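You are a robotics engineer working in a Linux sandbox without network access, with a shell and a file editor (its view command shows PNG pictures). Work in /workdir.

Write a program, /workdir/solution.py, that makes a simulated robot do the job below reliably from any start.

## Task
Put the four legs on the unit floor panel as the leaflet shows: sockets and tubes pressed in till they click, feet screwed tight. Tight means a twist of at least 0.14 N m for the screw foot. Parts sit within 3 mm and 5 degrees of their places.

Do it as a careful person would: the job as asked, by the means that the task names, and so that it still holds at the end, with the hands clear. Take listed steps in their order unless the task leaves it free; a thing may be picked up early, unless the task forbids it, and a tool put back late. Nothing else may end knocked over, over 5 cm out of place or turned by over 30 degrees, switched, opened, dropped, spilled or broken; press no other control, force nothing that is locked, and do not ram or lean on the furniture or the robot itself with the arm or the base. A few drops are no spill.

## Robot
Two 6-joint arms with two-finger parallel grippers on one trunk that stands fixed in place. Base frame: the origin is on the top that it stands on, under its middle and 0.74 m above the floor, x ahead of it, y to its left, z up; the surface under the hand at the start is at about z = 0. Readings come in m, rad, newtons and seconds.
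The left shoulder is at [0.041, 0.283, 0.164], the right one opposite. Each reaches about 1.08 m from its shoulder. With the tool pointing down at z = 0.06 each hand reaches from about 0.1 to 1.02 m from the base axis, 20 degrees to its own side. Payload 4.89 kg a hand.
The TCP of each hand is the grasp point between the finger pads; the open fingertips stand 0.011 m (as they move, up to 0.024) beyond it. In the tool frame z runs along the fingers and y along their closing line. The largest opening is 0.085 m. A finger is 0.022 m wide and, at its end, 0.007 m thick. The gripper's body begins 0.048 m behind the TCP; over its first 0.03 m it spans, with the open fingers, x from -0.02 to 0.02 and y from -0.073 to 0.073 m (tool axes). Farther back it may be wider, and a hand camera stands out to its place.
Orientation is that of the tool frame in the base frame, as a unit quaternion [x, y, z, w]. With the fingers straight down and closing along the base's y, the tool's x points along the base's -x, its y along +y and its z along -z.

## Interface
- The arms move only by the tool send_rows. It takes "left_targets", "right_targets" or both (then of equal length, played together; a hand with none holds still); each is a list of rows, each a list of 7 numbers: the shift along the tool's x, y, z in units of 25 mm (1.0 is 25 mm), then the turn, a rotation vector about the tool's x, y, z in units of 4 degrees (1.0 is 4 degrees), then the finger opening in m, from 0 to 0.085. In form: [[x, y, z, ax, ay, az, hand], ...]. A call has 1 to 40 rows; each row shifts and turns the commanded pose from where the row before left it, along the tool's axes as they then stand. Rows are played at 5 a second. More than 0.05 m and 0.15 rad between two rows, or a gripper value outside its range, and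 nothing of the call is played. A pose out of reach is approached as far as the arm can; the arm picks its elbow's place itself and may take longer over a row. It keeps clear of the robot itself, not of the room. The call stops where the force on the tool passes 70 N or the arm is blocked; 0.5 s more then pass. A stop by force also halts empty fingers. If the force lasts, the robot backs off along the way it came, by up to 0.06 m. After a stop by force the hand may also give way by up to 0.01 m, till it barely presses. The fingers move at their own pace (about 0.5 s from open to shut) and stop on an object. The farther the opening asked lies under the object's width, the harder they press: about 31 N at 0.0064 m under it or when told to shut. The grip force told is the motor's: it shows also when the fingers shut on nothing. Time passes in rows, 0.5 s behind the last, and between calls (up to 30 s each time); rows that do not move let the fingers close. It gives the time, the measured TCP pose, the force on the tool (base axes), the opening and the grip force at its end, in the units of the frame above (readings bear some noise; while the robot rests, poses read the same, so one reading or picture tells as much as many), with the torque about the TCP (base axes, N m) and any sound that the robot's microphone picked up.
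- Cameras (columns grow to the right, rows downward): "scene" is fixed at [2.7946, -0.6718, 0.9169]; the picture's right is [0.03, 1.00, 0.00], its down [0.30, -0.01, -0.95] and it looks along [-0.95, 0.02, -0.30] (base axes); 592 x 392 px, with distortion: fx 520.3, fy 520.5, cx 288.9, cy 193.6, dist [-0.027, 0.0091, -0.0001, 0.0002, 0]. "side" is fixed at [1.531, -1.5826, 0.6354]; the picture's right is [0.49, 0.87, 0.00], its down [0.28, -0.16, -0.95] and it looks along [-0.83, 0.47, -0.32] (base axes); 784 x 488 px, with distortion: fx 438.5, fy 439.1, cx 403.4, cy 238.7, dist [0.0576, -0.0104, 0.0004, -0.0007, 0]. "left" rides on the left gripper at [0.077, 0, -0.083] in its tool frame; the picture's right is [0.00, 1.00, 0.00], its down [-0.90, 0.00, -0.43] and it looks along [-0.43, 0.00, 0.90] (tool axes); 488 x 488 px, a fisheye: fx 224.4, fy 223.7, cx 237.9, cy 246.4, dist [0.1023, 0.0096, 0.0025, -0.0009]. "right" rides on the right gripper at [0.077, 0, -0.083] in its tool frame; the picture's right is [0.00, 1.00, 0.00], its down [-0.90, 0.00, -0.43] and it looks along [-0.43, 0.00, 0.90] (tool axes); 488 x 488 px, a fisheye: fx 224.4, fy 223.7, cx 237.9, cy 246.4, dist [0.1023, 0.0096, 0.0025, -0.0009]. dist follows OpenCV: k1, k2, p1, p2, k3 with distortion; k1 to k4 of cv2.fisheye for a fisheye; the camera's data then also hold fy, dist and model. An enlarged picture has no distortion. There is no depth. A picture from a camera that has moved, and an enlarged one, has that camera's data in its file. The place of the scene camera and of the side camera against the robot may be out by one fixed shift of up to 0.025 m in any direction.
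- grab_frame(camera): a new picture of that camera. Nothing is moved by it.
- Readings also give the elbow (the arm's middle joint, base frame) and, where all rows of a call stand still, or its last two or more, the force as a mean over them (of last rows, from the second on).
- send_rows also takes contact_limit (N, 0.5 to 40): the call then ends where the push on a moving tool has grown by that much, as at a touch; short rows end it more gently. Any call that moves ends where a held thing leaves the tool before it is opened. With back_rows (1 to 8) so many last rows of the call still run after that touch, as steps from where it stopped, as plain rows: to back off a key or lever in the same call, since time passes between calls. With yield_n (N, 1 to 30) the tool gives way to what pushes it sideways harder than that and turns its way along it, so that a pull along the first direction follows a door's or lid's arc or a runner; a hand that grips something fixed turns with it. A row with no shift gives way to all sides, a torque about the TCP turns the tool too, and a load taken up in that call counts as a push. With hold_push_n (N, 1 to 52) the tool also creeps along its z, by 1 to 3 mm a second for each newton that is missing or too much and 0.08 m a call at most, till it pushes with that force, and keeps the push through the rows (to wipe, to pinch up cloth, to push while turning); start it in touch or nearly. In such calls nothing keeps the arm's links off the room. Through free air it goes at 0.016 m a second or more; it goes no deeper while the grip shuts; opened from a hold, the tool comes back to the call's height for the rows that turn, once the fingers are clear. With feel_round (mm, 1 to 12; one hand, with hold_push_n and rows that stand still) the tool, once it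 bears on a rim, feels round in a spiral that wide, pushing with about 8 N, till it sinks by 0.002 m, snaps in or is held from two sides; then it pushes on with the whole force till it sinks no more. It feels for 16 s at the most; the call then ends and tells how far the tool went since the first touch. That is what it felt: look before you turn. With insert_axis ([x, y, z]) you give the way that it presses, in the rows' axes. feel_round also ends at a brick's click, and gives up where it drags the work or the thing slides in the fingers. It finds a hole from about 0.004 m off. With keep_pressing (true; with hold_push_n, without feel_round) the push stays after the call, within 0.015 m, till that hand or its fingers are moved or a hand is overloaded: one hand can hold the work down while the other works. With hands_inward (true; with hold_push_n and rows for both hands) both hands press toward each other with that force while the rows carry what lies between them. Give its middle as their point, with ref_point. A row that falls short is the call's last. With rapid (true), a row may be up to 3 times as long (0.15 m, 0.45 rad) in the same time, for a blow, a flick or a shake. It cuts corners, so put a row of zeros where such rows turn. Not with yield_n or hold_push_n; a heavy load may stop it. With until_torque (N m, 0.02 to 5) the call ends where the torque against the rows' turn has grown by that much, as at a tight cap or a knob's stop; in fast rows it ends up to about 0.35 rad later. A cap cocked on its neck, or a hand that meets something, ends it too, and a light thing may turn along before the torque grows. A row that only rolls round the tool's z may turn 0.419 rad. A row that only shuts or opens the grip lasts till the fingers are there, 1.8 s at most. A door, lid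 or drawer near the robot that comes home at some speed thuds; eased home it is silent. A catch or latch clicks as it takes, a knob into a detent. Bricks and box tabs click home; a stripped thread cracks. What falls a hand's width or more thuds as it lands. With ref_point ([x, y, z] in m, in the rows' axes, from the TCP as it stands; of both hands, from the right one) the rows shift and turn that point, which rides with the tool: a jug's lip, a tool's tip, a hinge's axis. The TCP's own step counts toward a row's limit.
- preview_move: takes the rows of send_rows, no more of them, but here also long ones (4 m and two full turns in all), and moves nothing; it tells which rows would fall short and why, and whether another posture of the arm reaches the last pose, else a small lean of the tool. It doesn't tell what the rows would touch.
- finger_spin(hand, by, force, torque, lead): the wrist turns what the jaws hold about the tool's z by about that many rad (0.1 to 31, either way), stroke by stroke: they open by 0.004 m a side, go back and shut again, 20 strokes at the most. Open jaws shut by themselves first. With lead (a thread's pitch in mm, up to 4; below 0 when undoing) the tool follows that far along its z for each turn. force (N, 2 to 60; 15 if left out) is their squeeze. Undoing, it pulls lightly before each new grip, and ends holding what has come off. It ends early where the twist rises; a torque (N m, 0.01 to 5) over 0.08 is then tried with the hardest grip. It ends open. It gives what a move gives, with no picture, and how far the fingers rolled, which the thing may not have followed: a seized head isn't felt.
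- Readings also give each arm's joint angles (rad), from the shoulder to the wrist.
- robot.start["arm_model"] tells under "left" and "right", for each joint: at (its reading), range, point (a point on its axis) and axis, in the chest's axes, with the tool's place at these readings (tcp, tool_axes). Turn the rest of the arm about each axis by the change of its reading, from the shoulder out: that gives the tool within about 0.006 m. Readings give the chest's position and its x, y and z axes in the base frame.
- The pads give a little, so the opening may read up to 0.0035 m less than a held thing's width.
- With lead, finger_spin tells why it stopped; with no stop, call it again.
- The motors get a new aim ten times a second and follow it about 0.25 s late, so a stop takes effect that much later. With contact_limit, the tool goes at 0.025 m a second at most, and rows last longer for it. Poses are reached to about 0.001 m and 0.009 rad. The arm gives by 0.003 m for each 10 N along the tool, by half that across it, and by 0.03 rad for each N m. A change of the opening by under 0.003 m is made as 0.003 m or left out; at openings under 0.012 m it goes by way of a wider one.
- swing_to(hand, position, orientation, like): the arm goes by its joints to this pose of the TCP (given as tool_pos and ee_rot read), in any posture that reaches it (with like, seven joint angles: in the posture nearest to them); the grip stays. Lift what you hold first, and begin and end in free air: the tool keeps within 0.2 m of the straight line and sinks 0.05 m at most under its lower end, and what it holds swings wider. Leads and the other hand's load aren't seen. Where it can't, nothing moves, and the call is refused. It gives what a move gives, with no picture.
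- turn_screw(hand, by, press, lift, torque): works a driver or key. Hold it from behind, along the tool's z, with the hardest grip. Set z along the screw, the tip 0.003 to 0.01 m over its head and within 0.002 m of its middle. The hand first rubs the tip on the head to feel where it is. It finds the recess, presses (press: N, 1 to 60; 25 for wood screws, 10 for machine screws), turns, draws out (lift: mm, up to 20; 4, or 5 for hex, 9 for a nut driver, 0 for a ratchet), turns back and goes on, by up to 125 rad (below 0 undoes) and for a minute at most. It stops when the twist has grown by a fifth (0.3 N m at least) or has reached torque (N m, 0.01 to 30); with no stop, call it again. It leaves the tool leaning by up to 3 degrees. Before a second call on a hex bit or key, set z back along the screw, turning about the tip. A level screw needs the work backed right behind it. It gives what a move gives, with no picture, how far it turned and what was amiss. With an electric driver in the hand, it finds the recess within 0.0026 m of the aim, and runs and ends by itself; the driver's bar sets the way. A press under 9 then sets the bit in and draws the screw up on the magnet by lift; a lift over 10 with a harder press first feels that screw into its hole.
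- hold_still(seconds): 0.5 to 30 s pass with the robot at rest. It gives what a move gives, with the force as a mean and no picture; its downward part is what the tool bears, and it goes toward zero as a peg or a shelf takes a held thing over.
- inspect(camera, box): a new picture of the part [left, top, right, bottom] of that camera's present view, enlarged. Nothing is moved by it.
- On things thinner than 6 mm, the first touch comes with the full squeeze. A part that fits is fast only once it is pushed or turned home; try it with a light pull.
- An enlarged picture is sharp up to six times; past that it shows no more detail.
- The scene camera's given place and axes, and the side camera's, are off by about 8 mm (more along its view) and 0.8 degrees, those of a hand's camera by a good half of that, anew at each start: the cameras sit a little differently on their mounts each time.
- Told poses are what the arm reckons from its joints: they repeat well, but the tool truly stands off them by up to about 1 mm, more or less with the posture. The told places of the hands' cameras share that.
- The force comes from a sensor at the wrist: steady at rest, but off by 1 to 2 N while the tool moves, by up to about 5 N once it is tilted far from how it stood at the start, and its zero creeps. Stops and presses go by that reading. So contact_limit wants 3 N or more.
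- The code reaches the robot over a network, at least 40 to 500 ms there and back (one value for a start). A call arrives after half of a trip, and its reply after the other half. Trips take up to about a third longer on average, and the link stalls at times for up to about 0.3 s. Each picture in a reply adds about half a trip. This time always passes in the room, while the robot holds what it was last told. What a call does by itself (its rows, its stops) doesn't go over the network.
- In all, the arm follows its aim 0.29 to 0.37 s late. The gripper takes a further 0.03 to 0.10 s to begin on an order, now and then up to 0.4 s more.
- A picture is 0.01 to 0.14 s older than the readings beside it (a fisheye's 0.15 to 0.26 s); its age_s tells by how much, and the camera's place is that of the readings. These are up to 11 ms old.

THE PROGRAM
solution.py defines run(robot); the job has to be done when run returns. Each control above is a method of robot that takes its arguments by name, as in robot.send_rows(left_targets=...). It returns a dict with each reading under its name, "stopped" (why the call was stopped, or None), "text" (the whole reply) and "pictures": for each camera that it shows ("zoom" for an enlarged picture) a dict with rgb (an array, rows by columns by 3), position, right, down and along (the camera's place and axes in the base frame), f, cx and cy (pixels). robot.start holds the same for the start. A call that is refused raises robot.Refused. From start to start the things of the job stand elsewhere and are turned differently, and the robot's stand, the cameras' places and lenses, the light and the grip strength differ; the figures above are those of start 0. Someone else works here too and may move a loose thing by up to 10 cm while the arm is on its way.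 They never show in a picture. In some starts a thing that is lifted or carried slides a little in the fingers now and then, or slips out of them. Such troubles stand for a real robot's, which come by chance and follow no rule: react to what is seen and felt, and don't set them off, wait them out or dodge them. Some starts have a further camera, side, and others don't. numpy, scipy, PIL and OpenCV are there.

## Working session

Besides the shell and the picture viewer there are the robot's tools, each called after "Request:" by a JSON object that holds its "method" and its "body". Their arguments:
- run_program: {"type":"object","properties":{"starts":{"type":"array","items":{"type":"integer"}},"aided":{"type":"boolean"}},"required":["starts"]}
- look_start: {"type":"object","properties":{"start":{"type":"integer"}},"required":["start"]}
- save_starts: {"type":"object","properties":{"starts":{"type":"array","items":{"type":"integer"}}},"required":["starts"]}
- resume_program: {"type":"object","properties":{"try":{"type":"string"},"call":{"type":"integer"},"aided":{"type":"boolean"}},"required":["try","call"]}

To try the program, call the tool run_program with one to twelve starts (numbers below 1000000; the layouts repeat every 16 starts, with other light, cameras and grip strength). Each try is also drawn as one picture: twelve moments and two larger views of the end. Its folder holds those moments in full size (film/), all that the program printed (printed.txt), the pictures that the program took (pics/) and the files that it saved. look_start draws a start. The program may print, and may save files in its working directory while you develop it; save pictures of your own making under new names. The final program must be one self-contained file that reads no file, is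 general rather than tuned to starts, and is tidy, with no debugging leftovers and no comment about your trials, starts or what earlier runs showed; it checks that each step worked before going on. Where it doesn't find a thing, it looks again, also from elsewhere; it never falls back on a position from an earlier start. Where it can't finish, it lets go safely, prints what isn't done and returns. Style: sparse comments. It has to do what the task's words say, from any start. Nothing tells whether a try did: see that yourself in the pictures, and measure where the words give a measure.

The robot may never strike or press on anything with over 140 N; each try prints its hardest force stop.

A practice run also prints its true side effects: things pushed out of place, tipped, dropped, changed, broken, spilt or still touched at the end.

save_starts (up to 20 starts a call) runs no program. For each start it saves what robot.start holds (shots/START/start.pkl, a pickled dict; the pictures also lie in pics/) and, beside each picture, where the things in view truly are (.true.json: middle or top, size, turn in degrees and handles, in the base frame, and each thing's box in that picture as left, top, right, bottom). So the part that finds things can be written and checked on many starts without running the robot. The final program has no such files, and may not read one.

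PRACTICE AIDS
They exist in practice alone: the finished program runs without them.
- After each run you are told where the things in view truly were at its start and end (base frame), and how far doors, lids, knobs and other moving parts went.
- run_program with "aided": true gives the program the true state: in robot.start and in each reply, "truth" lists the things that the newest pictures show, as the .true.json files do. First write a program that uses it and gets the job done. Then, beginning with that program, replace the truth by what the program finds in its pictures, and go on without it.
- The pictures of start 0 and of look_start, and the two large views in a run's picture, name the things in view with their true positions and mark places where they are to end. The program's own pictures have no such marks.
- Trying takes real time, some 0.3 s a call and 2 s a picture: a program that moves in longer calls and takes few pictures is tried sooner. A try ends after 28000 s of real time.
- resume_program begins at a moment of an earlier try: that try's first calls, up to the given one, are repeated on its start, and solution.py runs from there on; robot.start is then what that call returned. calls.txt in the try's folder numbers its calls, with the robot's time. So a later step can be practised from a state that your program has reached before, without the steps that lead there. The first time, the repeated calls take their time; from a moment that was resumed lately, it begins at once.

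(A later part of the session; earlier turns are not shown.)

```bash
cd /workdir; cat src/a_geometry.py src/b_things.py
```

```text
"""Fits the four legs (socket, tube, screw foot) to the unit floor panel.

A tool pose is [x, y, z, yaw, pitch, roll]; with all angles zero the fingers point down and
the hand's camera is on the robot's side of them.
"""
import itertools
from dataclasses import dataclass, replace
from functools import partial

import cv2
import numpy as np
from scipy import ndimage
from scipy.spatial.distance import cdist
from scipy.spatial.transform import Rotation

UP = np.array([0.0, 0.0, 1.0])
FLAT = np.array([1.0, 1.0, 0.0])


def unit(v):
    return v / (np.linalg.norm(v, axis=-1, keepdims=True) + 1e-12)


def dot(a, b):
    return np.sum(a * b, axis=-1)


def heading(angle):
    return np.stack([np.cos(angle), np.sin(angle), np.zeros_like(angle)], -1)


def turned(vectors, angle):
    return Rotation.from_rotvec(angle * UP).apply(vectors)


def wrapped(angle):
    return (angle + np.pi) % (2 * np.pi) - np.pi


def tool_axes(pose):
    return Rotation.from_euler("ZYX", np.asarray(pose)[..., 3:] * [1, -1, 1]).as_matrix() * [-1, 1, -1]


def shifted(pose, by):
    return pose + np.r_[by, 0, 0, 0]


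def balls(points, radius):
    return np.c_[np.reshape(points, (-1, 3)), np.full(np.size(points) // 3, radius)]


def swollen(body, by):
    return body + [0, 0, 0, by]


@dataclass(eq=False)
class Frame:
    origin: np.ndarray
    axes: np.ndarray

    @property
    def pose(self):
        return np.r_[self.origin, Rotation.from_matrix(self.axes * [-1, 1, -1]).as_euler("ZYX") * [1, -1, 1]]

    @property
    def yaw(self):
        return np.arctan2(self.axes[1, 0], self.axes[0, 0])

    def placed(self, points):
        return self.origin + points @ self.axes.T

    def local(self, points):
        return (points - self.origin) @ self.axes

    def carrying(self, other):
        """A thing given in this frame, as it stands outside."""
        return replace(other, origin=self.placed(other.origin), axes=self.axes @ other.axes)

    def seeing(self, other):
        return replace(other, origin=self.local(other.origin), axes=self.axes.T @ other.axes)

    def nudged(self, shift, turn=(0, 0, 0)):
        return replace(self, origin=self.origin + shift, axes=Rotation.from_rotvec(turn).as_matrix() @ self.axes)


# ---------------------------------------------------------------- the arms' shape

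MIRROR = {"right": np.array([1.0, 1.0, 1.0]), "left": np.array([1.0, -1.0, 1.0])}
SHOULDER = np.array([0.06, -0.42, 0.164])
UPPER_ARM, FOREARM, WRIST_ASIDE, WRIST_AHEAD, HAND = 0.425, 0.392, 0.134, 0.1, 0.242
JOINTS_FROM = np.array([-2.9, -1.6, 0.1, -1.1, 0.2, -3.02])
JOINTS_TO = np.array([2.9, 1.8, 2.82, 4.7, 2.9, 3.02])
SPARE = np.array([0.1, 0.1, 0.2, 0.1, 0.1, 0.08])   # plans keep so far from those ends
MAST = balls(np.linspace([0.01, 0, 0.0], [-0.16, 0, 0.77], 40), 0.03)
PEDESTAL = {hand: balls(np.linspace(SHOULDER * FLAT, SHOULDER, 6) * m, 0.068) for hand, m in MIRROR.items()}
ROOT_BALLS = 21   # so many of an arm's balls make its shoulder and upper arm
WIDE_OPEN = 0.085


def joint_angles(hand, poses, spare=False):
    """Elbow-up joint angles of tool poses; NaN where the arm doesn't reach."""
    poses = np.atleast_2d(poses)
    axes = tool_axes(poses)
    x, z = axes[:, :, 0] * MIRROR[hand], axes[:, :, 2] * MIRROR[hand]
    wrist = poses[:, :3] * MIRROR[hand] - HAND * z - SHOULDER
    radius = np.hypot(wrist[:, 0], wrist[:, 1])
    with np.errstate(invalid="ignore", divide="ignore"):
        pan = wrapped(np.arctan2(wrist[:, 1], wrist[:, 0]) - np.arcsin(WRIST_ASIDE / radius))
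        ahead, aside = heading(pan), heading(pan + np.pi / 2)
        link = unit(np.cross(z, aside))
        out, high = dot(wrist - WRIST_AHEAD * link, ahead), dot(wrist - WRIST_AHEAD * link, UP)
        elbow = np.arccos((out**2 + high**2 - UPPER_ARM**2 - FOREARM**2) / (2 * UPPER_ARM * FOREARM))
        lift = np.arctan2(out, high) - np.arctan2(FOREARM * np.sin(elbow), UPPER_ARM + FOREARM * np.cos(elbow))
        bend = lift + elbow - np.arctan2(-link[:, 2], dot(link, ahead))
        spin = np.arctan2(-dot(x, np.cross(z, link)), -dot(x, link))
        q = np.stack([pan, lift, elbow, bend, np.arccos(dot(z, aside)), spin], 1)
    within = np.all((q > JOINTS_FROM + spare * SPARE) & (q < JOINTS_TO - spare * SPARE), 1)
    q[~within | (radius < WRIST_ASIDE + 0.007 + 0.01 * spare)] = np.nan
    return q


def skeleton(hand, q):
    """The links (two ends and a radius each), the TCP and the tool's axes at joint angles."""
    q = np.atleast_2d(q)
    aside = heading(q[:, 0] + np.pi / 2)

    def way(angle):
        return np.sin(angle)[:, None] * heading(q[:, 0]) + np.cos(angle)[:, None] * UP

    shoulder = SHOULDER + 0 * aside
    elbow = shoulder + UPPER_ARM * way(q[:, 1])
    end = elbow + FOREARM * way(q[:, 1] + q[:, 2])
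    link = way(q[:, 1] + q[:, 2] - q[:, 3] + np.pi / 2)
    wrist = end + WRIST_ASIDE * aside + WRIST_AHEAD * link
    z = np.cross(aside, link) * np.sin(q[:, 4:5]) + aside * np.cos(q[:, 4:5])
    x = -link * np.cos(q[:, 5:]) - np.cross(z, link) * np.sin(q[:, 5:])
    links = [(shoulder + 0.04 * aside, shoulder + 0.16 * aside, 0.06, 5),
             (shoulder + 0.138 * aside, elbow + 0.138 * aside, 0.052, 16),
             (elbow + 0.01 * aside, elbow + 0.147 * aside, 0.058, 5),
             (elbow, end, 0.04, 14),
             (end - 0.013 * aside, end + WRIST_ASIDE * aside, 0.042, 6),
             (wrist - 0.11 * link, wrist, 0.042, 5),
             (wrist - 0.02 * z, wrist + 0.135 * z, 0.043, 7)]
    m = MIRROR[hand]
    return ([(a * m, b * m, r, n) for a, b, r, n in links], (wrist + HAND * z) * m,
            np.stack([x * m, np.cross(z * m, x * m), z * m], -1))


def tool_at(hand, q):
    _, tcp, axes = skeleton(hand, q)
    return Frame(tcp[0], axes[0])


def fingertip(opening):
    return 0.023 - 0.002 * (opening / 0.04) ** 2.3


def gripper_balls(opening):
    """Fingers, linkage and camera in the tool's frame."""
    pad, tip = opening / 2 + 0.005, fingertip(opening) - 0.006
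    side = np.vstack([balls([[x, pad, z] for x in (-0.006, 0.006) for z in np.linspace(tip, tip - 0.03, 5)], 0.006),
                      balls([[x, pad + 0.008, tip - 0.042] for x in (-0.007, 0.007)], 0.012),
                      balls([[0, 0.7 * pad + 0.022, -0.055], [0, 0.4 * pad + 0.035, -0.08], [0, 0.02, -0.068]], 0.02)])
    return np.vstack([side, side * [1, -1, 1, 1], [[0.08, 0, -0.098, 0.026], [0.05, 0, -0.12, 0.025]]])


def arm_balls(hand, q, carried):
    """The arm and what rides on its tool as balls: one array of [x, y, z, radius] for each q."""
    links, tcp, axes = skeleton(hand, q)
    centres = [np.linspace(a, b, n, axis=1) for a, b, _, n in links]
    centres.append(tcp[:, None] + np.einsum("nij,kj->nki", axes, carried[:, :3]))
    radii = np.concatenate([np.full(n, r) for _, _, r, n in links] + [carried[:, 3]])
    return np.dstack([np.concatenate(centres, 1), np.tile(radii, (len(tcp), 1))])


def gaps(bodies, obstacles):
    """The narrowest gap between each body and the obstacles."""
    return np.array([(cdist(b[:, :3], obstacles[:, :3]) - obstacles[:, 3] - b[:, 3:]).min() for b in bodies])


# ---------------------------------------------------------------- the things on the bench
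# In its own frame, each gives its outline (points, tangents, ways to the brighter side) and
# samples (points inside it, points around it); balls() is its bulk where it stands.

RED, BLUE = 0, 2


@dataclass(frozen=True)
class Kind:
    """A part's shape and heights; lengths along it count from the end that goes in."""
    name: str
    profile: tuple   # cylinders: radius, from, to
    width: float     # between the fingers
    held_from: float  # how far down it the fingers go
    sunk: float      # how much of it the parts board hides
    stored: float    # height of its lower end on the parts board
    mouth: float     # height of the rim that it enters
    home: float      # height of its lower end when fitted


SOCKET = Kind("socket", ((0.006, 0, 0.012), (0.029, 0.012, 0.015), (0.021, 0.015, 0.042)),
              width=0.042, held_from=0.021, sunk=0.012, stored=0.011, mouth=0.018, home=0.006)
TUBE = Kind("tube", ((0.016, 0, 0.1),),
            width=0.032, held_from=0.052, sunk=0, stored=0.009, mouth=0.048, home=0.024)
FOOT = Kind("foot", ((0.011, 0, 0.034), (0.0255, 0.034, 0.048)),
            width=0.054, held_from=0.036, sunk=0.034, stored=0.013, mouth=0.124, home=0.092)
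KINDS = (SOCKET, TUBE, FOOT)


def ring(count):
    return heading(np.arange(count) * 2 * np.pi / count)


def grid(*axes):
    return np.array(list(itertools.product(*axes)))


def border(corners, spacing):
    points, tangents = [], []
    for a, b in zip(corners, np.roll(corners, -1, 0)):
        points.append(np.linspace(a, b, int(np.linalg.norm(b - a) / spacing))[1:-1])
        tangents.append(np.tile(unit(b - a), (len(points[-1]), 1)))
    return np.vstack(points), np.vstack(tangents), corners.mean(0) - np.vstack(points)


class Panel(Frame):
    channel = BLUE
    half, top, bore = np.array([0.132, 0.141, 0]), 0.018 * UP, 0.007
    square = np.array([[1, 1, 0], [-1, 1, 0], [-1, -1, 0], [1, -1, 0]])
    holes = square * [0.09, 0.095, 0] + top
    edge = border(square * half + top, 0.008)[0]

    def outline(self, eye):
        out = np.tile(ring(16), (4, 1))
        rims = np.repeat(self.holes, 16, 0) + self.bore * out, np.cross(UP, out), out
        return map(np.vstack, zip(border(self.square * self.half + self.top, 0.008), rims))

    def samples(self):
        spread = np.linspace(-0.92, 0.92, 9)
        around = border(self.square * (self.half + 0.014) + self.top, 0.02)[0]
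        return grid(spread, spread, [0]) * self.half + self.top, np.vstack([around] + 3 * [self.holes])


def piercing(plate, eye, points):
    """For the line from the eye through each point: how far along it meets a flat convex plate; NaN if it doesn't."""
    normal = unit(np.cross(plate[1] - plate[0], plate[2] - plate[1]))
    share = dot(plate[0] - eye, normal) / (dot(points - eye, normal) + 1e-12)
    inward = unit(np.cross(normal, np.roll(plate, -1, 0) - plate))
    depths = (eye + share[..., None] * (points - eye)) @ inward.T - dot(plate, inward)
    return np.where((share > 0) & (depths.min(-1) > -0.012), share, np.nan)


class Stand(Frame):
    """The leaflet, or a sign like it: a leaning sheet on a base, with two ribs behind it."""
    channel = BLUE
    corners = np.array([[-0.211, -0.096, 0.004], [0.211, -0.096, 0.004], [0.211, 0.056, 0.265], [-0.211, 0.056, 0.265]])
    base = np.array([[-0.211, -0.096, 0.004], [0.211, -0.096, 0.004], [0.211, 0.096, 0.004], [-0.211, 0.096, 0.004]])
    ribs = np.array([[[x, -0.096, 0], [x, 0.096, 0], [x, 0.056, 0.26]] for x in (-0.14, 0.14)])
    sides = corners[[1, 3]] - corners[0]
    normal = unit(np.cross(*sides))

    def sheet(self, along, up):
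        return self.corners[0] + grid(along, up) @ self.sides

    def covers(self, eye, points):
        """Which of the points it hides from the eye; all in its own frame."""
        return np.any([piercing(plate, eye, points) < 1 for plate in (self.corners, *self.ribs)], 0)

    def outline(self, eye):
        pieces = []
        for plate, other in itertools.permutations([self.corners, self.base]):
            points, tangents, inward = border(plate, 0.012)
            beyond = points - 0.03 * unit(inward)
            free = np.isnan([piercing(behind, eye, beyond) for behind in (other, *self.ribs)]).all(0)
            pieces.append((points[free], tangents[free], inward[free]))
        return map(np.vstack, zip(*pieces))

    def samples(self):
        around = [self.sheet([-0.06, 1.06], np.linspace(0.15, 1, 6)), self.sheet(np.linspace(0, 1, 9), [1.08])]
        return self.sheet(np.linspace(0.03, 0.97, 9), np.linspace(0.15, 0.95, 6)), np.vstack(around)

    def balls(self):
        ribs = [np.linspace(*rib[1:], 12) for rib in self.ribs]
        return balls(self.placed(np.vstack([self.sheet(np.linspace(0, 1, 22), np.linspace(0, 1, 14)), *ribs])), 0.004)


@dataclass(eq=False)
class Part(Frame):
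    kind: Kind
    sunk: float = 0.0
    fallen: bool = False
    channel = RED

    @property
    def profile(self):
        return [cylinder for cylinder in self.kind.profile if cylinder[2] > self.sunk]

    @property
    def length(self):
        return self.kind.profile[-1][2]

    @property
    def middle(self):
        return self.placed(self.length / 2 * UP)

    @property
    def bottom(self):
        up = self.axes[2]
        return self.origin[2] + min(z * up[2] - radius * np.hypot(*up[:2]) for radius, *ends in self.profile for z in ends)

    def covers(self, eye, points):
        """Which lines from the eye through the points meet the part; all in its own frame."""
        rays = points - eye
        nearest = -dot(eye * FLAT, rays) / (dot(rays * FLAT, rays) + 1e-12)
        met = np.zeros(nearest.shape, bool)
        for radius, low, high in self.profile:
            ends = np.sort([(z - eye[2]) / (rays[..., 2] + 1e-12) for z in (low, high)], 0)
            met |= np.linalg.norm((eye + np.clip(nearest, *ends)[..., None] * rays) * FLAT, axis=-1) < radius
        return met

    def outline(self, eye):
        pieces = []
        for radius, low, high in self.profile:
            out = ring(int(2000 * radius))
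            pieces += [(radius * out + z * UP, np.cross(UP, out), radius * out + (z - (low + high) / 2) * UP)
                       for z in (low, high)]
            heights = np.arange(low + 0.002, high, 0.003)[:, None] * UP
            if np.hypot(*eye[:2]) > radius:
                aside = np.arctan2(eye[1], eye[0]) + np.arccos(radius / np.hypot(*eye[:2])) * np.array([-1, 1])
                pieces += [(radius * side + heights, UP + 0 * heights, side + 0 * heights) for side in heading(aside)]
        points, tangents, out = map(np.vstack, zip(*pieces))
        across = unit(np.cross(points - eye, tangents))
        free = ~self.covers(eye, points + 0.0003 * across * np.sign(dot(across, out))[:, None])
        return points[free], tangents[free], out[free]

    def samples(self):
        hoops = [(radius, z) for radius, low, high in self.profile
                 for z in np.linspace(low, high, int((high - low) / 0.025) + 3)[1:-1]]
        widest = max(hoops)[0]
        around = [((radius + widest) / 2 + 0.009, z) for radius, z in hoops]
        around += [(hoops[0][0] / 2, self.sunk - 0.012), (hoops[-1][0] / 2, self.length + 0.012)]
        return (np.vstack([(radius - 0.004) * ring(8) + z * UP for radius, z in hoops]),
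                np.vstack([radius * ring(8) + z * UP for radius, z in around]))

    def balls(self):
        hoops = [(radius - 0.006) * ring(int(400 * radius)) + z * UP for radius, low, high in self.profile
                 for z in np.linspace(max(low + 0.006, high - 0.1), high - 0.006, int((high - low) / 0.02) + 1)]
        return balls(self.placed(np.vstack(hoops)), 0.006)


def level(cls, yaw):
    return cls(np.zeros(3), Rotation.from_rotvec(yaw * UP).as_matrix())


def upright(kind, point, height):
    return Part(point * FLAT + height * UP, np.eye(3), kind, kind.sunk)


def resting(kind, tilts, floors):
    """Ways in which a fallen part may stand or lie, round the origin."""
    parts = [Part(np.zeros(3), Rotation.from_rotvec(np.radians(tilt) * way).as_matrix(), kind, fallen=True)
             for tilt in tilts for way in ring(12 if tilt % 180 else 1)]
    return [part.nudged((floor - part.bottom) * UP - part.middle * FLAT) for part in parts for floor in floors]
```

```bash
cd /workdir; cat src/c_vision.py src/d_arm.py src/e_route.py
```

```text
# ---------------------------------------------------------------- seeing

class View:
    """A picture of a hand's camera; mount is how far that camera sits off its told place, in tool axes."""

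    def __init__(self, picture, tool, mount, blockers):
        self.rgb = picture["rgb"].astype(np.float32)
        self.focal = np.array([picture["f"], picture.get("fy", picture["f"])])
        self.centre = np.array([picture["cx"], picture["cy"]])
        self.lens = picture["dist"] if picture.get("model") == "fisheye" else None
        self.told = Frame(np.array(picture["position"]), np.array([picture[k] for k in ("right", "down", "along")]).T)
        self.tool, self.mount = tool, mount
        self.depth = np.full(self.rgb.shape[:2], 9, np.float32)
        if self.lens is not None:
            rows, columns = np.indices(self.depth.shape)
            self.depth[np.hypot(columns - self.centre[0], rows - self.centre[1]) > 1.2 * self.focal[0]] = 0
            self.depth[rows > self.centre[1] + 0.53 * self.focal[1]] = 0
        self.block(blockers)
        self.light = np.median(self.rgb[self.depth > 1], 0)

    @property
    def camera(self):
        return self.told.nudged(self.tool @ self.mount[:3], self.tool @ self.mount[3:])

    def pixels(self, points):
        x, y, z = np.moveaxis(self.camera.local(points), -1, 0)
        off = np.hypot(x, y) + 1e-9
        angle = np.arctan2(off, z)
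        if self.lens is None:
            out = np.tan(np.minimum(angle, 1.5))
        else:
            out = angle * np.polyval([*self.lens[::-1], 1], np.minimum(angle, 1.5) ** 2)
        return np.stack([x, y], -1) * (out / off)[..., None] * self.focal + self.centre

    def block(self, blockers):
        """Notes what the given balls hide; the gripper's hide what is before them, too."""
        eye = self.camera.origin
        away = np.linalg.norm(blockers[:, :3] - eye, axis=1)
        ahead = (away > 1.2 * blockers[:, 3]) & (self.camera.local(blockers[:, :3])[:, 2] > 0)
        for ball, distance in zip(blockers[ahead], away[ahead]):
            rim = ball[:3] + ball[3] * ring(12)[:, :2] @ np.linalg.svd([ball[:3] - eye])[2][1:] / np.sqrt(1 - (ball[3] / distance) ** 2)
            shape = cv2.fillConvexPoly(np.zeros(self.depth.shape, np.uint8), self.pixels(rim).round().astype(np.int32), 1)
            np.minimum(self.depth, distance * (distance > 0.14), out=self.depth, where=shape > 0)

    def sample(self, image, points):
        """The image's values at rows of points, and which of those are in sight."""
        where = self.pixels(points).astype(np.float32)
        seen = cv2.remap(self.depth, where, None, cv2.INTER_NEAREST) > np.linalg.norm(points - self.camera.origin, axis=-1)
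        return cv2.remap(image, where, None, cv2.INTER_LINEAR), seen

    def whiteness(self):
        smooth = cv2.GaussianBlur(self.rgb, (0, 0), 1) + 5
        tint = np.log(smooth[..., BLUE] / smooth[..., RED])
        wood = np.percentile(tint[self.depth > 1], 30)
        return np.clip((tint - wood) / 0.12 - 1, 0, 1) * np.clip(smooth[..., BLUE] / min(self.light[BLUE], 110) / 0.3 - 3, 0, 1)

    def darkness(self):
        return np.clip((0.78 - self.rgb[..., RED] / self.light[RED]) / 0.25, 0, 1)

    def edges(self, thing, reach, others=()):
        """Seeks the thing's outline within reach (pixels) of where it should be.

        Gives the outline's points, the pixels that a metre's shift moves them by, and how far off the
        picture's edge lies there (NaN where there is none).
        """
        eye = self.camera.origin
        points, tangents, brighter = thing.outline(thing.local(eye))
        points, tangents, brighter = thing.placed(points), tangents @ thing.axes.T, brighter @ thing.axes.T
        across = unit(np.cross(points - eye, tangents))
        across *= np.sign(dot(across, brighter))[:, None]
        pixel = np.linalg.norm(points - eye, axis=1, keepdims=True) / self.focal[0]
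        offsets = np.arange(-reach - 2, reach + 2.1, 0.5)
        values, seen = self.sample(self.rgb[..., thing.channel], points[:, None] + offsets[:, None] * (pixel * across)[:, None])
        free = seen[:, np.abs(offsets) < 3].all(1)
        for other in others:
            for side in -3, 3:
                free &= ~other.covers(other.local(eye), other.local(points + side * pixel * across))
        slope = ndimage.gaussian_filter1d(values, 1.2, axis=1, order=1)
        lit = np.maximum(values, 0.38 * self.light[thing.channel])
        contrast = (lit[:, 8:] - lit[:, :-8]) / (lit[:, 8:] + lit[:, :-8])
        before, at, after = slope[:, 3:-5], slope[:, 4:-4], slope[:, 5:-3]
        peak = (at > before) & (at >= after) & (contrast > 0.09) & seen[:, 8:] & seen[:, :-8]
        best = np.arange(len(points)), np.argmax(peak * contrast * (1 - 0.5 * np.abs(offsets[4:-4]) / reach), 1)
        misses = offsets[4:-4] + 0.25 * (before - after) / np.minimum(before - 2 * at + after, -1e-6)
        return points[free], (across / pixel)[free], np.where(peak, misses, np.nan)[best][free]


def solved(slopes, misses, amounts, scale):
    """A robust least-squares step for amounts that are expected to be about 1 at most."""
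    found = ~np.isnan(misses)
    slopes, misses, step = slopes[found], misses[found], np.zeros(len(amounts))
    for _ in range(6):
        weighted = slopes.T / (1 + ((misses - slopes @ step) / scale) ** 2) ** 2
        step = np.linalg.solve(weighted @ slopes + np.eye(len(step)), weighted @ misses - amounts)
    return step


def twists(points, normals, centre):
    return np.c_[normals, np.cross(points - centre, normals)]


def fitted(thing, views, freedom, reaches, others=(), slack=1.0):
    """Moves the thing onto its outline in the views, by the twists that are freedom's columns.

    Gives the thing and the share of its outline that shows within slack pixels (NaN if out of sight).
    """
    amounts = np.zeros(freedom.shape[1])
    for reach in reaches:
        now = thing.nudged(*np.split(freedom @ amounts, 2))
        points, normals, misses = map(np.concatenate, zip(*(view.edges(now, reach, others) for view in views)))
        slopes = twists(points, normals, now.origin) @ freedom
        step = solved(slopes, misses, amounts, max(slack, reach / 2))
        amounts += step
    share = np.mean(np.abs(misses - slopes @ step) < slack) if len(misses) > 15 else np.nan
    return thing.nudged(*np.split(freedom @ amounts, 2)), share


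def support(thing, views, others):
    """How many points of the thing's outline show, less twice those that don't."""
    misses = np.concatenate([view.edges(thing, 2, others)[2] for view in views])
    return 3 * np.sum(np.abs(misses) < 1) - 2 * len(misses)


ON_THE_LEVEL = np.diag([0.02, 0.02, 0, 0, 0, 0.1])[:, [0, 1, 5]]
SIDEWAYS = np.diag([0.01, 0.01, 0, 0, 0, 0])[:, :2]
ANY_WAY = np.diag([0.01, 0.01, 0.01, 0.3, 0.3, 0.3])
UNTURNED = ANY_WAY[:, :3]


def calibrate(views, panel, others):
    """Corrects the mount that the views share, from the panel's outline in them; gives the panel."""
    spread, amounts = np.repeat([0.005, 0.008], 3), np.zeros(9)
    for reach in 14, 10, 6, 4, 3, 2, 2:
        slopes, misses = [], []
        for view in views:
            points, normals, off = view.edges(panel.nudged(*np.split(ON_THE_LEVEL @ amounts[6:], 2)), reach, others)
            by_mount = twists(points, normals, view.camera.origin) @ np.kron(np.eye(2), view.tool) * -spread
            slopes.append(np.c_[by_mount, twists(points, normals, panel.origin) @ ON_THE_LEVEL])
            misses.append(off)
        amounts += solved(np.vstack(slopes), np.concatenate(misses), amounts, reach / 2)
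        views[0].mount[:] = spread * amounts[:6]
    return panel.nudged(*np.split(ON_THE_LEVEL @ amounts[6:], 2))


CELL = np.array([0.005, 0.005, 0.01])
BENCH = np.array([0.375, 0, 0])   # the middle of all that the arms reach


class Hull:
    """How far the views agree that the room over a square of the bench is white, or dark."""

    def __init__(self, views, look, screens=(), middle=BENCH, half=0.85):
        self.images, self.screens, self.layers = [(view, look(view)) for view in views], screens, {}
        span = CELL[0] * np.arange(-round(half / CELL[0]), round(half / CELL[0]) + 1)
        self.ground = middle * FLAT + np.stack(np.meshgrid(span, span, 0, indexing="ij"), -1)[:, :, 0]

    def sample(self, view, image, points):
        values, seen = view.sample(image, points)
        for screen in self.screens:
            seen &= ~screen.covers(screen.local(view.camera.origin), screen.local(points))
        return values, seen

    def shifted(self, i, j, k):
        if k not in self.layers:
            values, seen = map(np.array, zip(*(self.sample(*pair, self.ground + k * CELL[2] * UP) for pair in self.images)))
            agreed = ((values * seen).sum(0) + 0.25) / (seen.sum(0) + 0.5)
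            self.layers[k] = np.pad(agreed.astype(np.float32) ** 2, 60, constant_values=0.25)
        return self.layers[k][60 + i:i - 60, 60 + j:j - 60]

    def match(self, shape):
        """How well a shape that stands at the origin would fit at each point of the ground."""
        inside, outside = ((shape.placed(points) / CELL).round().astype(int) for points in shape.samples())
        inside, outside = (sum(self.shifted(*cell) for cell in cells) / len(cells) for cells in (inside, outside))
        return inside - outside

    def search(self, shapes, apart, count, alike=1):
        """Moves the shapes that fit best, so many alike, to each of the likeliest places."""
        matches, ground = np.array([self.match(shape).ravel() for shape in shapes]), self.ground.reshape(-1, 3)
        best = matches.max(0)
        for _ in range(count):
            near = np.flatnonzero((np.linalg.norm(ground - ground[best.argmax()], axis=1) < apart) & (best > -1))
            for n in np.argsort(-matches[:, near].max(1))[:alike]:
                yield shapes[n].nudged(ground[near[matches[n, near].argmax()]])
            best[near] = -1


# ---------------------------------------------------------------- moving an arm

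class Trouble(Exception):
    """A step didn't go as planned."""


def steps(tcp, axes):
    """Shifts and turns from each pose to the next, in the tool's axes."""
    shift = np.einsum("nji,nj->ni", axes[:-1], np.diff(tcp, axis=0))
    return shift, Rotation.from_matrix(axes[:-1].transpose(0, 2, 1) @ axes[1:]).as_rotvec()


def sampled(hand, curve, stride):
    """Joint angles along curve(t), t from 0 to 1, one for each row of a call."""
    rough = curve(np.linspace(0, 1, 13)[:, None])
    if np.isnan(rough).any():
        return rough
    shift, turn = steps(*skeleton(hand, rough)[1:])
    rows = 12 * max(np.linalg.norm(shift, axis=1).max() / stride, np.linalg.norm(turn, axis=1).max() / 0.12)
    return curve(np.linspace(0, 1, int(rows) + 2)[:, None])


def arc(hand, start, goal, stride=0.035):
    return sampled(hand, lambda t: start + t * (goal - start), stride)


def line(hand, start, goal, stride=0.025):
    change = goal - start
    pan, *_, spin = np.nan_to_num(np.diff(joint_angles(hand, [start, goal]), axis=0)[0])
    yaw = (pan - spin) * MIRROR[hand][1]
    change[3] = yaw + wrapped(change[3] - yaw)
    return sampled(hand, lambda t: joint_angles(hand, start + t * change), stride)


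class Arm:
    def __init__(self, robot, hand):
        self.robot, self.hand = robot, hand
        self.opening = WIDE_OPEN
        self.held = None
        self.mount = np.zeros(6)
        self.clicks = 0
        self.read(robot.start)
        self.parked = self.balls()

    def read(self, reply):
        hand = self.hand
        self.tool = Frame(np.array(reply[hand + "_tool_pos"]), Rotation.from_quat(reply[hand + "_ee_rot"]).as_matrix())
        self.joints = np.delete(reply[hand + "_joint angles"], 2)
        self.width = reply[hand + "_gripper_width"]
        self.pull = -reply[hand + "_force"][2]
        self.twist = reply[hand + "_ft_torque"][2]
        self.stopped = reply["stopped"]
        self.leaning, self.short = "leant on" in reply["text"], "out of reach" in reply["text"]
        self.clicks += "snap" in reply["text"]

    def carried(self):
        if self.held is None:
            return gripper_balls(self.opening)
        return np.vstack([gripper_balls(self.width), self.held.balls()])

    def balls(self):
        return arm_balls(self.hand, self.joints, gripper_balls(self.width))[0]

    def call(self, control, **arguments):
        try:
            self.read(control(**arguments))
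        except self.robot.Refused as reason:
            raise Trouble(f"the {self.hand} arm refuses: {reason}") from None

    def send(self, rows, **options):
        rows = [[*map(float, row), self.opening] for row in rows]
        leant = self.leaning
        self.call(self.robot.send_rows, **{self.hand + "_targets": rows}, **options)
        if self.held and self.width < self.held.kind.width - 0.008:
            name, self.held = self.held.kind.name, None
            raise Trouble(f"the {name} has left the {self.hand} hand")
        if self.leaning and not leant:
            raise Trouble(f"the {self.hand} arm has met something")
        if self.short or (self.stopped and not options):
            raise Trouble(f"the {self.hand} arm didn't get there: {self.stopped or 'out of reach'}")

    def follow(self, path, **options):
        if np.isnan(path).any():
            raise Trouble(f"out of the {self.hand} arm's reach")
        for first in range(1, len(path), 40):
            _, tcp, axes = skeleton(self.hand, path[first:first + 40])
            shift, turn = steps(np.vstack([self.tool.origin, tcp]), np.concatenate([[self.tool.axes], axes]))
            self.send(np.c_[shift / 0.025, np.degrees(turn) / 4], **options)
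            if self.stopped:
                break

    def move(self, goal, stride=0.025, **options):
        self.follow(line(self.hand, self.tool.pose, goal.pose, stride), **options)

    def wait(self, rows=1, **options):
        self.send(np.zeros((rows, 6)), **options)

    def fingers(self, opening):
        self.opening = opening
        self.wait(2)

    def steady_twist(self):
        readings = []
        for _ in range(2):
            self.wait()
            readings.append(self.twist)
        return np.mean(readings)

    def roll(self, angle, step, **options):
        rows = int(np.ceil(abs(angle) / step))
        self.send([[0, 0, 0, 0, 0, np.degrees(angle / rows) / 4]] * rows, **options)

    def stand_up(self):
        """Lifts the hand and draws the upper arm back, elbow up, without turning the shoulder."""
        pan, lift, elbow, _, _, spin = self.joints
        if np.abs(joint_angles(self.hand, self.tool.pose) - self.joints).max() < 0.1:
            lift = np.clip(lift - 0.2, -0.8, -0.2)
            self.move(self.tool.nudged(max(0.4 - self.tool.origin[2], 0) * UP))
            self.follow(arc(self.hand, self.joints, np.array([pan, lift, 1.2 - lift, 1.2, np.pi / 2, spin])))
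            return
        for lift, elbow in (-0.7, 0.9), (-0.7, 1.6):
            goal = np.array([pan, lift, elbow, lift + elbow, np.pi / 2, spin])
            for q in np.linspace(self.joints, goal, 4)[1:]:
                tool = tool_at(self.hand, q)
                self.call(self.robot.swing_to, hand=self.hand, like=np.insert(q, 2, 0).tolist(),
                          position=tool.origin.tolist(), orientation=Rotation.from_matrix(tool.axes).as_quat().tolist())


def aimed(hand, wrist, target):
    """Joint angles that keep the wrist where it is and point the fingers at the target."""
    way = unit(target - wrist)
    yaw, pitch = np.arctan2(way[1], way[0]), np.arccos(-way[2])
    tcp = wrist + HAND * way
    q = joint_angles(hand, [[*tcp, yaw, pitch, 0], [*tcp, yaw + np.pi, -pitch, 0]], spare=True)
    return q[np.argmin(np.nan_to_num(np.abs(q[:, 5]), nan=9))]


# ---------------------------------------------------------------- finding a free way

DICE = np.random.default_rng(0)


def clearance(hand, q, carried, obstacles):
    """The narrowest gap to the obstacles, the bench and the arm itself at each q; -1 where out of reach."""
    q = np.atleast_2d(q)
    out = np.full(len(q), -1.0)
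    reached = ~np.isnan(q[:, 0])
    if reached.any():
        bodies = arm_balls(hand, q[reached], carried)
        floor = np.where(bodies[..., 3] > 0.015, 0.02, -0.01)   # only fingers and parts go down among the boards
        itself = [gaps([body[-len(carried):]], np.vstack([body[:ROOT_BALLS], PEDESTAL[hand]]))[0] - 0.017 for body in bodies]
        out[reached] = np.min([gaps(bodies, obstacles), (bodies[..., 2] - bodies[..., 3] - floor).min(1), itself], 0)
    return out


def raised(hand, pose, height):
    """The pose lifted to a height, and drawn in as far as the reach asks."""
    inward = unit((SHOULDER * MIRROR[hand] - pose[:3]) * FLAT)
    poses = np.array([shifted(pose, max(height - pose[2], 0) * UP + by * inward) for by in np.arange(0, 0.3, 0.02)])
    return poses[np.argmax(~np.isnan(joint_angles(hand, poses, spare=True)[:, 0]))]


def route(hand, start, goal, carried, obstacles, loaded=False):
    """The lowest free way between two poses, as a list of joint paths, or None."""
    stride = 0.02 if loaded else 0.035
    ends = clearance(hand, joint_angles(hand, [start, goal]), carried, obstacles)
    margin = min(0.02, ends.min() - 0.003)

    def ways():
        yield [line(hand, start, goal, stride)]
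        for height in max(start[2], goal[2]) + np.array([0, 0.02, 0.04, 0.07, 0.11, 0.16, 0.22, 0.3]):
            a, b = raised(hand, start, height), raised(hand, goal, height)
            qa, qb = joint_angles(hand, [a, b])
            up, down = line(hand, start, a, stride), line(hand, b, goal, stride)
            yield [up, line(hand, a, b, stride), down]
            yield [up, arc(hand, qa, qb, stride), down]
        folded = [np.array([q[0], -0.6, 1.8, 1.2, np.pi / 2, q[5]]) for q in (qa, qb)]
        yield [up] + [arc(hand, p, q, stride) for p, q in itertools.pairwise([qa, *folded, qb])] + [down]
        for n in range(300):
            a, b = (raised(hand, pose, pose[2] + by) for pose, by in zip((start, goal), DICE.choice([0, 0.05, 0.12], 2)))
            qa, qb = joint_angles(hand, [a, b])
            via = qa + DICE.random() * (qb - qa) + DICE.normal(size=6) * (0.15 + n / 800)
            if np.isfinite(via).all() and np.abs(joint_angles(hand, tool_at(hand, via).pose, spare=True) - via).max() < 0.01:
                yield [line(hand, start, a, stride), arc(hand, qa, via, stride), arc(hand, via, qb, stride), line(hand, b, goal, stride)]

    if ends.min() < -0.5:
        return None
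    for legs in ways():
        path = np.vstack(legs)
        smooth = np.abs(np.diff(path, axis=0)).max() < 0.6
        high = skeleton(hand, path)[1][:, 2].min() > min(start[2], goal[2], 0.2) - 0.01
        if smooth and high and clearance(hand, path, carried, obstacles).min() > margin:
            return [leg for leg in legs if np.ptp(leg, axis=0).max() > 1e-4]
    return None
```

```bash
cd /workdir; cat src/f_bench.py src/g_plan.py
```

```text
# ---------------------------------------------------------------- knowing where things are

PARKS = np.array([[0.33, -0.68, 0.45], [0.04, -0.23, 0.63]])
FIRST_SIGHTS = np.array([[0.15, -0.3, 0], [0.15, 0.15, 0], [0.6, 0.15, 0], [0.65, -0.35, 0]])
ALL_ROUND = (-2.4, -0.8, 0.8, 2.4)
SWEEP = grid([0.25, 0.55, 0.85], [-0.6, -0.3, 0, 0.3, 0.6], [0])
TILTS = (0, 28, 62, 90, 106, 180)   # degrees; how parts come to rest
FLOORS = (0, 0.02, 0.045)           # bench, panel and parts boards
SEEN = 0.62   # so much of a thing's outline has to show


def best_first(finds, least):
    return [thing for thing, _ in sorted((find for find in finds if find[1] > least), key=lambda find: -find[1])]


class Bench:
    """The arms, and what their cameras have shown."""

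    def __init__(self, robot):
        self.robot = robot
        self.arms = [Arm(robot, hand) for hand in ("left", "right")]
        self.panel, self.stands, self.loose = None, [], []
        self.legs = [[], [], [], []]

    def other(self, arm):
        return self.arms[arm is self.arms[0]]

    def hole(self, index):
        return self.panel.placed(Panel.holes[index])

    def open_holes(self, kind):
        return [n for n, leg in enumerate(self.legs) if kind not in leg]

    def fitted_parts(self, panel):
        return [upright(kind, panel.placed(hole), kind.home) for hole, leg in zip(Panel.holes, self.legs) for kind in leg]

    def parts(self):
        return self.loose + (self.fitted_parts(self.panel) if self.panel else [])

    def in_hand(self):
        return [arm.tool.carrying(arm.held) for arm in self.arms if arm.held]

    def missing(self, kind):
        return 4 - sum(part.kind is kind for part in self.parts() + self.in_hand())

    def obstacles(self, arm, but=()):
        things = [thing.balls() for thing in self.stands + self.parts() if thing not in but]
        return np.vstack([MAST, PEDESTAL[self.other(arm).hand], *things])

    def travel(self, arm, goal):
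        """Takes a free way to the goal; tells whether there is one."""
        obstacles = np.vstack([self.obstacles(arm), self.other(arm).balls()])
        if clearance(arm.hand, joint_angles(arm.hand, goal.pose), arm.carried(), obstacles)[0] < 0.004:
            return False
        legs = route(arm.hand, arm.tool.pose, goal.pose, arm.carried(), obstacles, loaded=bool(arm.held))
        for leg in legs or []:
            arm.follow(leg)
        return legs is not None

    def park(self, arm):
        places = PARKS * MIRROR[arm.hand]
        there = np.linalg.norm(places - arm.tool.origin, axis=1).min() < 0.01
        if there or any(self.travel(arm, Frame(place, tool_axes(np.zeros(6)))) for place in places):
            arm.parked = arm.balls()

    def look(self, arm):
        arm.wait()
        picture = self.robot.grab_frame(camera=arm.hand)["pictures"][arm.hand]
        blockers = [MAST, *PEDESTAL.values(), swollen(arm.balls(), 0.002), self.other(arm).balls()]
        return View(picture, arm.tool.axes, arm.mount, np.vstack(blockers))

    def look_round(self, arm, point, height, spins=ALL_ROUND):
        """Views from above the point, or as near as the arm gets, with the wrist at each of the spins."""
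        self.park(self.other(arm))
        inward = unit((SHOULDER * MIRROR[arm.hand] - point) * FLAT)
        obstacles = np.vstack([self.obstacles(arm), self.other(arm).balls()])
        for back, up in sorted(grid([0, 0.05, 0.1, 0.2], [0, 0.05, 0.11, 0.17, 0.23]), key=sum):
            q = joint_angles(arm.hand, np.r_[point * FLAT + back * inward + (height + up) * UP, 0, 0, 0], spare=True)
            stops = [np.r_[q[0, :5], spin] for spin in spins]
            if clearance(arm.hand, np.linspace(stops[0], stops[-1], 12), arm.carried(), obstacles).min() < 0.012:
                continue
            if self.travel(arm, tool_at(arm.hand, stops[0])):
                views = [self.look(arm)]
                for stop in stops[1:]:
                    arm.follow(arc(arm.hand, arm.joints, stop))
                    views.append(self.look(arm))
                return views
        return []

    def first_look(self, arm):
        """Views all over the bench, by the wrist alone, since nothing is known yet to steer round."""
        home, wrist, views = arm.joints, arm.tool.placed(-HAND * UP), []
        for target in FIRST_SIGHTS * MIRROR[arm.hand]:
            q = aimed(arm.hand, wrist, target)
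            if not np.isnan(q).any():
                arm.follow(arc(arm.hand, arm.joints, q))
                views.append(self.look(arm))
        arm.follow(arc(arm.hand, arm.joints, home))
        return views

    def find_stands(self, views, slack):
        shapes = [level(Stand, yaw) for yaw in np.radians(np.arange(0, 360, 3))]
        finds = [fitted(guess.nudged(0, turn * UP), views, ON_THE_LEVEL, (10, 6, 4), slack=slack)
                 for guess in Hull(views, View.whiteness).search(shapes, 0.1, 14) for turn in (0, np.pi)]
        self.stands = []
        for stand in best_first(finds, SEEN):
            if all(np.linalg.norm(stand.origin - known.origin) > 0.15 for known in self.stands):
                self.stands.append(stand)
        if not any(stand.origin[0] > 0 for stand in self.stands):
            raise Trouble("the leaflet is nowhere to be seen")

    def follow_stands(self, views):
        """Corrects the places of the stands that show, and looks near by for one that has been moved."""
        for n, stand in enumerate(self.stands):
            seen, share = fitted(stand, views, ON_THE_LEVEL / 3, (6, 4, 3), slack=2)
            if share < 0.45:
                shapes = [level(Stand, stand.yaw + turn) for turn in np.radians(np.arange(-30, 31, 3))]
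                for guess in Hull(views, View.whiteness).search(shapes, 0.05, 14):
                    if np.linalg.norm(guess.origin - stand.origin) < 0.25 and not share > SEEN:
                        seen, share = fitted(guess, views, ON_THE_LEVEL, (10, 6, 4, 3), slack=2)
            if share > SEEN:
                self.stands[n] = seen

    def find_panel(self, views, slack=1.5):
        """Looks for the panel where it was, then everywhere; tells whether it has been seen."""
        def guesses():
            if self.panel:
                yield self.panel
            yaw = self.panel.yaw if self.panel else 0
            shapes = [level(Panel, yaw + turn) for turn in np.radians(np.arange(-90, 90, 3))]
            yield from Hull(views, View.whiteness, self.stands).search(shapes, 0.03, 3)

        for guess in guesses():
            others = self.fitted_parts(guess) + self.loose + self.in_hand() + self.stands
            panel, share = fitted(guess, views, ON_THE_LEVEL, np.maximum((10, 6, 4, 3, 2), round(slack)), others, slack)
            if share > SEEN:
                self.panel = panel
                return True
        return False

    def neighbours(self, part):
        return self.stands + [other for other in self.parts() if other is not part and np.linalg.norm(other.middle - part.middle) < 0.2]

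    def refit(self, part, views, reaches=(6, 4, 3, 2), freedom=SIDEWAYS):
        return fitted(part, views, freedom, reaches, self.neighbours(part))

    def is_free(self, part):
        """Whether a part could be there: on the bench before the robot, and not inside something else."""
        bulk = np.vstack([MAST, *PEDESTAL.values(), *(stand.balls() for stand in self.stands)])
        apart = all(np.linalg.norm(part.middle - other.middle) > 0.026 for other in self.parts())
        return part.middle[0] > 0 and part.bottom > -0.007 and apart and gaps([balls(part.middle, 0.01)], bulk)[0] > 0

    def find_stored(self, views):
        hull = Hull(views, View.darkness, self.stands)
        guesses = [guess for kind in KINDS for guess in hull.search([upright(kind, np.zeros(3), kind.stored)], 0.025, 24)]
        for part in best_first([self.refit(guess, views) for guess in guesses if self.is_free(guess)], 0.66):
            if self.missing(part.kind) and self.is_free(part):
                self.loose.append(part)

    def follow_parts(self, views):
        """Corrects the places of the loose parts that show, and forgets those that are gone."""
        for part in self.loose[:]:
            seen, share = self.refit(part, views)
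            if share > SEEN:
                part.origin = seen.origin
            elif share < 0.5:
                self.loose.remove(part)

    def find_astray(self, views, place, half):
        """The missing part that shows best round a place, however it lies; or None."""
        near = [part for part in self.parts() if np.linalg.norm(part.middle - place) < half + 0.2]
        hull = Hull(views, View.darkness, self.stands + near, place, half)
        guesses = []
        for kind in filter(self.missing, KINDS):
            guesses += hull.search(resting(kind, TILTS, FLOORS), 0.04, 2, alike=8)
            guesses += hull.search([replace(upright(kind, np.zeros(3), kind.stored), fallen=True)], 0.04, 1)
            guesses += [replace(upright(kind, self.hole(n), (kind.home + kind.mouth) / 2), fallen=True)
                        for n in self.open_holes(kind) if np.linalg.norm((self.hole(n) - place) * FLAT) < half]
        finds = []
        for guess in guesses:
            part, share = self.refit(guess, views, (8, 6, 4, 3, 2), ANY_WAY)
            if abs(part.axes[2, 2]) > 0.995:
                part.axes = np.diag([1, *2 * [np.sign(part.axes[2, 2])]])
                part, share = self.refit(part, views, (3, 2), UNTURNED)
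            if share > 0.7 and self.is_free(part):
                finds.append((part, support(part, views, self.neighbours(part))))
        return next(iter(best_first(finds, 20)), None)

    def look_at(self, place, height):
        arms = sorted(self.arms, key=lambda arm: np.linalg.norm(arm.tool.origin - place) - bool(arm.held))
        return next(filter(None, (self.look_round(arm, place, height) for arm in arms)), [])

    def survey(self, focus):
        """Looks round the focus, then farther and farther from it, till the panel and every part are accounted for."""
        seen = False
        for place in [focus, *sorted(SWEEP, key=lambda place: np.linalg.norm(place - focus))]:
            views = self.look_at(place, 0.24)
            if not views:
                continue
            self.follow_stands(views)
            seen = self.find_panel(views) or seen
            self.follow_parts(views)
            while part := self.find_astray(views, place, 0.27):
                closer = self.look_at(part.middle + 0.08 * unit((self.panel.origin - part.middle) * FLAT + 1e-3), 0.2)
                part = self.find_astray(views + closer, part.middle, 0.08)
                if not part:
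                    break
                self.loose.append(part)
            if seen and not any(map(self.missing, KINDS)):
                return

    def calibrate(self, arm, far_views):
        """Learns how the arm's camera sits, from views round the panel, and gives those."""
        views = self.look_round(arm, self.panel.origin, 0.19)
        views += self.look_round(arm, self.panel.origin, 0.32, (1.6, 0, -1.6))
        arm.mount[:] = 0
        if views:
            self.find_panel(views[-3:], slack=6)
            self.panel = calibrate(views + far_views, self.panel, self.stands)
            if min(fitted(self.panel, [view], ON_THE_LEVEL / 50, [3], self.stands, slack=2)[1] for view in views) > 0.75:
                return views
        raise Trouble(f"the {arm.hand} camera gets no good view of the panel")

    def explore(self):
        for arm in self.arms:
            arm.stand_up()
        left, right = map(self.first_look, self.arms)
        self.find_stands(left + right, slack=4)
        if not self.find_panel(left + right, slack=4):
            raise Trouble("the panel is nowhere to be seen")
        views = left + right + self.calibrate(self.arms[1], right) + self.calibrate(self.arms[0], left)
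        self.find_stands(views, slack=2)
        self.find_stored(views)
        for arm in self.arms:
            self.park(arm)


# ---------------------------------------------------------------- choosing hand and grip

SPINS = np.radians(np.arange(0, 360, 15))
LEANS = np.radians([0, 15, 25, 35, 45, 60])
TURNING_LEANS = np.radians([70, -70, 90, -90, 135, -135])
ROOM = 0.022        # the fingers open so much wider than a part
STAND_OFF = 0.07    # a part is aimed from so far above its hole
LOOK_FROM = 0.1     # and looked at from so far before it is taken
CARRY = 0.07        # the height of its lowest point on the way
TCP = Frame(np.zeros(3), np.eye(3))


def grip(kind, lean):
    """The tool in a part's frame."""
    axes = tool_axes([0, 0, 0, 0, lean, 0])
    corner = 0.008 * abs(np.cos(lean)) + 0.011 * abs(np.sin(lean))
    pad = kind.held_from + corner if abs(lean) < 2 else kind.profile[-1][2] - corner - 0.003
    return Frame(pad * UP - (fingertip(kind.width) - 0.008) * axes[:, 2], axes)


def stand_grips():
    """The tool in a stand's frame, pinching the sheet at an upper corner."""
    along, up = unit(Stand.sides)
    for corner, slant, flip in itertools.product(Stand.corners[2:], np.radians([20, 30, 40, 50, 65]), (1, -1)):
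        outward = np.sign(corner[0]) * along
        y, z = flip * Stand.normal, -np.cos(slant) * up - np.sin(slant) * outward
        yield Frame(corner - 0.02 * (up + outward) - 0.012 * z, np.stack([np.cross(y, z), y, z], 1))


def spun(part, angle):
    return part.nudged(0, angle * part.axes[:, 2])


def backed(tool, by):
    return tool.nudged(-by * tool.axes[:, 2])


def lift(part):
    return max(CARRY - part.bottom, 0.035) * UP


def effort(arm, choices, width, obstacles):
    """For each choice (a list of tool frames) a cost for how tight, far and tilted it is, and the wrist's spin."""
    q = joint_angles(arm.hand, [tool.pose for choice in choices for tool in choice], spare=True)
    tilt = np.arccos(np.clip([-choice[0].axes[2, 2] for choice in choices], -1, 1))
    q[np.repeat(tilt > 1.25, len(choices[0]))] = np.nan
    room = clearance(arm.hand, q, gripper_balls(width + ROOM), obstacles).reshape(len(choices), -1).min(1)
    elbow, spin = np.nan_to_num(q[::len(choices[0]), [2, 5]].T)
    costs = 30 * np.maximum(0.025 - room, 0) + np.maximum(0.9 - elbow, 0) + 0.05 * spin**2 + 2 * tilt**2
    return np.where(room > 0.008, costs, np.inf), spin


@dataclass
class Plan:
    part: Part
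    cost: float = np.inf
    arm: Arm = None
    spin: float = 0.0
    lean: float = 0.0
    hole: int = 0

    @property
    def tool(self):
        return spun(self.part, self.spin).carrying(grip(self.part.kind, self.lean))


class Planner(Bench):
    def __init__(self, robot):
        super().__init__(robot)
        self.working = self.arms[0]
        self.failed_grips = []

    def surroundings(self, arm, but=()):
        return np.vstack([self.obstacles(arm, but), self.other(arm).parked])

    def ground(self, part):
        """What a part lies on, set a little low, since the fingertips may come close to it."""
        span = np.arange(-0.06, 0.061, 0.01)
        points = part.middle * FLAT + grid(span, span, [0])
        on_panel = np.all(np.abs(self.panel.local(points)) <= Panel.half + UP, 1)
        return balls(points + (np.maximum(part.bottom, Panel.top[2] * on_panel)[:, None] - 0.018) * UP, 0.01)

    def taking(self, arm, part, lean, instead_of=None):
        tools = [spun(part, spin).carrying(grip(part.kind, lean)) for spin in SPINS]
        choices = [[tool, backed(tool, 0.04), backed(tool, LOOK_FROM), tool.nudged(lift(part))] for tool in tools]
        obstacles = np.vstack([self.surroundings(arm, but=[part, instead_of])] + [self.ground(part)] * part.fallen)
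        costs, spins = effort(arm, choices, part.kind.width, obstacles)
        for failed in self.failed_grips:
            if np.linalg.norm(failed.origin - part.middle) < 0.07:
                costs += [np.exp(-10 * (3 - np.abs(np.diag(failed.axes.T @ tool.axes)).sum())) for tool in tools]
        return costs, spins

    def putting(self, arm, kind, hole, held_by, but=()):
        tools = [spun(upright(kind, self.hole(hole), kind.home), spin).carrying(held_by) for spin in SPINS]
        choices = [[tool, backed(tool, STAND_OFF), tool.nudged((kind.mouth - kind.home + STAND_OFF) * UP)] for tool in tools]
        return effort(arm, choices, kind.width, self.surroundings(arm, but))

    def plans(self, kind):
        """One plan for each loose part of a kind, each to a hole of its own, with as little lean as will do."""
        parts, holes = [part for part in self.loose if part.kind is kind], self.open_holes(kind)
        fallen = [part for part in parts if part.fallen]
        best = {(part, hole): Plan(part) for part in parts for hole in holes}
        for size in LEANS:
            for arm, lean in itertools.product(self.arms, {-size, size}):
                puts = {hole: self.putting(arm, kind, hole, grip(kind, lean), but=fallen) for hole in holes}
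                extra = 0.3 * (lean > 0) + 0.3 * (arm is not self.working)
                for part in parts:
                    take, take_spin = self.taking(arm, part, lean)
                    for hole, (put, put_spin) in puts.items():
                        costs = take + (put + 0.05 * np.abs(take_spin[:, None] - put_spin)).min(1) + extra
                        costs += 2 * np.sum((part.middle - self.hole(hole))[:2] ** 2)
                        if costs.min() < best[part, hole].cost:
                            best[part, hole] = Plan(part, costs.min(), arm, SPINS[costs.argmin()], lean, hole)
            matches = ([best[pair] for pair in zip(parts, order)] for order in itertools.permutations(holes, len(parts)))
            plans = min(matches, key=lambda plans: sum(min(plan.cost, 100) for plan in plans))
            if all(plan.arm for plan in plans) and not fallen:
                break
        return plans

    def turning(self, part):
        """How to take a part that lies badly, and how to lay it down so that it can be fitted from there."""
        def cheapest(arm, place, lean):
            costs = self.taking(arm, place, lean, instead_of=part)[0]
            return Plan(place, costs.min(), arm, SPINS[costs.argmin()], lean)

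        spots = part.middle * FLAT + part.bottom * UP, self.panel.placed(Panel.top)
        others = np.vstack([MAST, *(thing.balls() for thing in self.stands + self.parts() if thing is not part)])
        takes = [cheapest(arm, part, lean) for arm in self.arms for lean in TURNING_LEANS]
        options = [(np.inf, None, None)]
        for laid in (way.nudged(spot) for spot in spots for way in resting(part.kind, [90], [0])):
            if gaps([laid.balls()], others)[0] > 0.01:
                later = min(cheapest(arm, laid, lean).cost for arm in self.arms for lean in np.radians([45, -45]))
                lays = [(take, cheapest(take.arm, laid, take.lean)) for take in takes if take.cost + later < np.inf]
                options += [(take.cost + lay.cost + later, take, lay) for take, lay in lays]
        return min(options, key=lambda option: option[0])[1:]

    def sliding(self, stand, goal):
        """The arm and the grip with most room to slide a stand to the goal, or None."""
        def room(arm, held_by):
            rooms = []
            for share in np.linspace(0, 1, 5):
                now = stand.nudged(share * (goal.origin - stand.origin), share * wrapped(goal.yaw - stand.yaw) * UP)
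                tool, sheet = now.carrying(held_by), now.balls()
                obstacles = [self.surroundings(arm, but=[stand]), sheet[np.linalg.norm(sheet[:, :3] - tool.origin, axis=1) > 0.07]]
                q = joint_angles(arm.hand, [tool.pose, backed(tool, STAND_OFF).pose], spare=True)
                rooms.append(clearance(arm.hand, q, gripper_balls(2 * ROOM), np.vstack(obstacles)).min())
            return min(rooms)

        best = max(itertools.product(self.arms, stand_grips()), key=lambda choice: room(*choice))
        return best if room(*best) > 0.008 else None

    def making_room(self):
        """Which stand to slide where, along its sheet, so that every part is within reach; or None."""
        footprints = [balls(part.middle * FLAT, 0.06) for part in self.loose] + [balls(self.panel.placed(Panel.edge), 0)]
        for by, (n, stand) in itertools.product([0.09, -0.09, 0.18, -0.18, 0.24, -0.24], enumerate(self.stands[:])):
            goal = stand.nudged(stand.axes @ [by, 0.1 * abs(by), 0])
            fixed = np.vstack([MAST, *PEDESTAL.values(), *footprints, *(other.balls() for other in self.stands if other is not stand)])
            if gaps([goal.balls()], fixed)[0] > 0.005 and self.sliding(stand, goal):
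                self.stands[n] = goal
                enough = all(plan.arm for kind in KINDS for plan in self.plans(kind))
                self.stands[n] = stand
                if enough:
                    return n, goal
        return None
```

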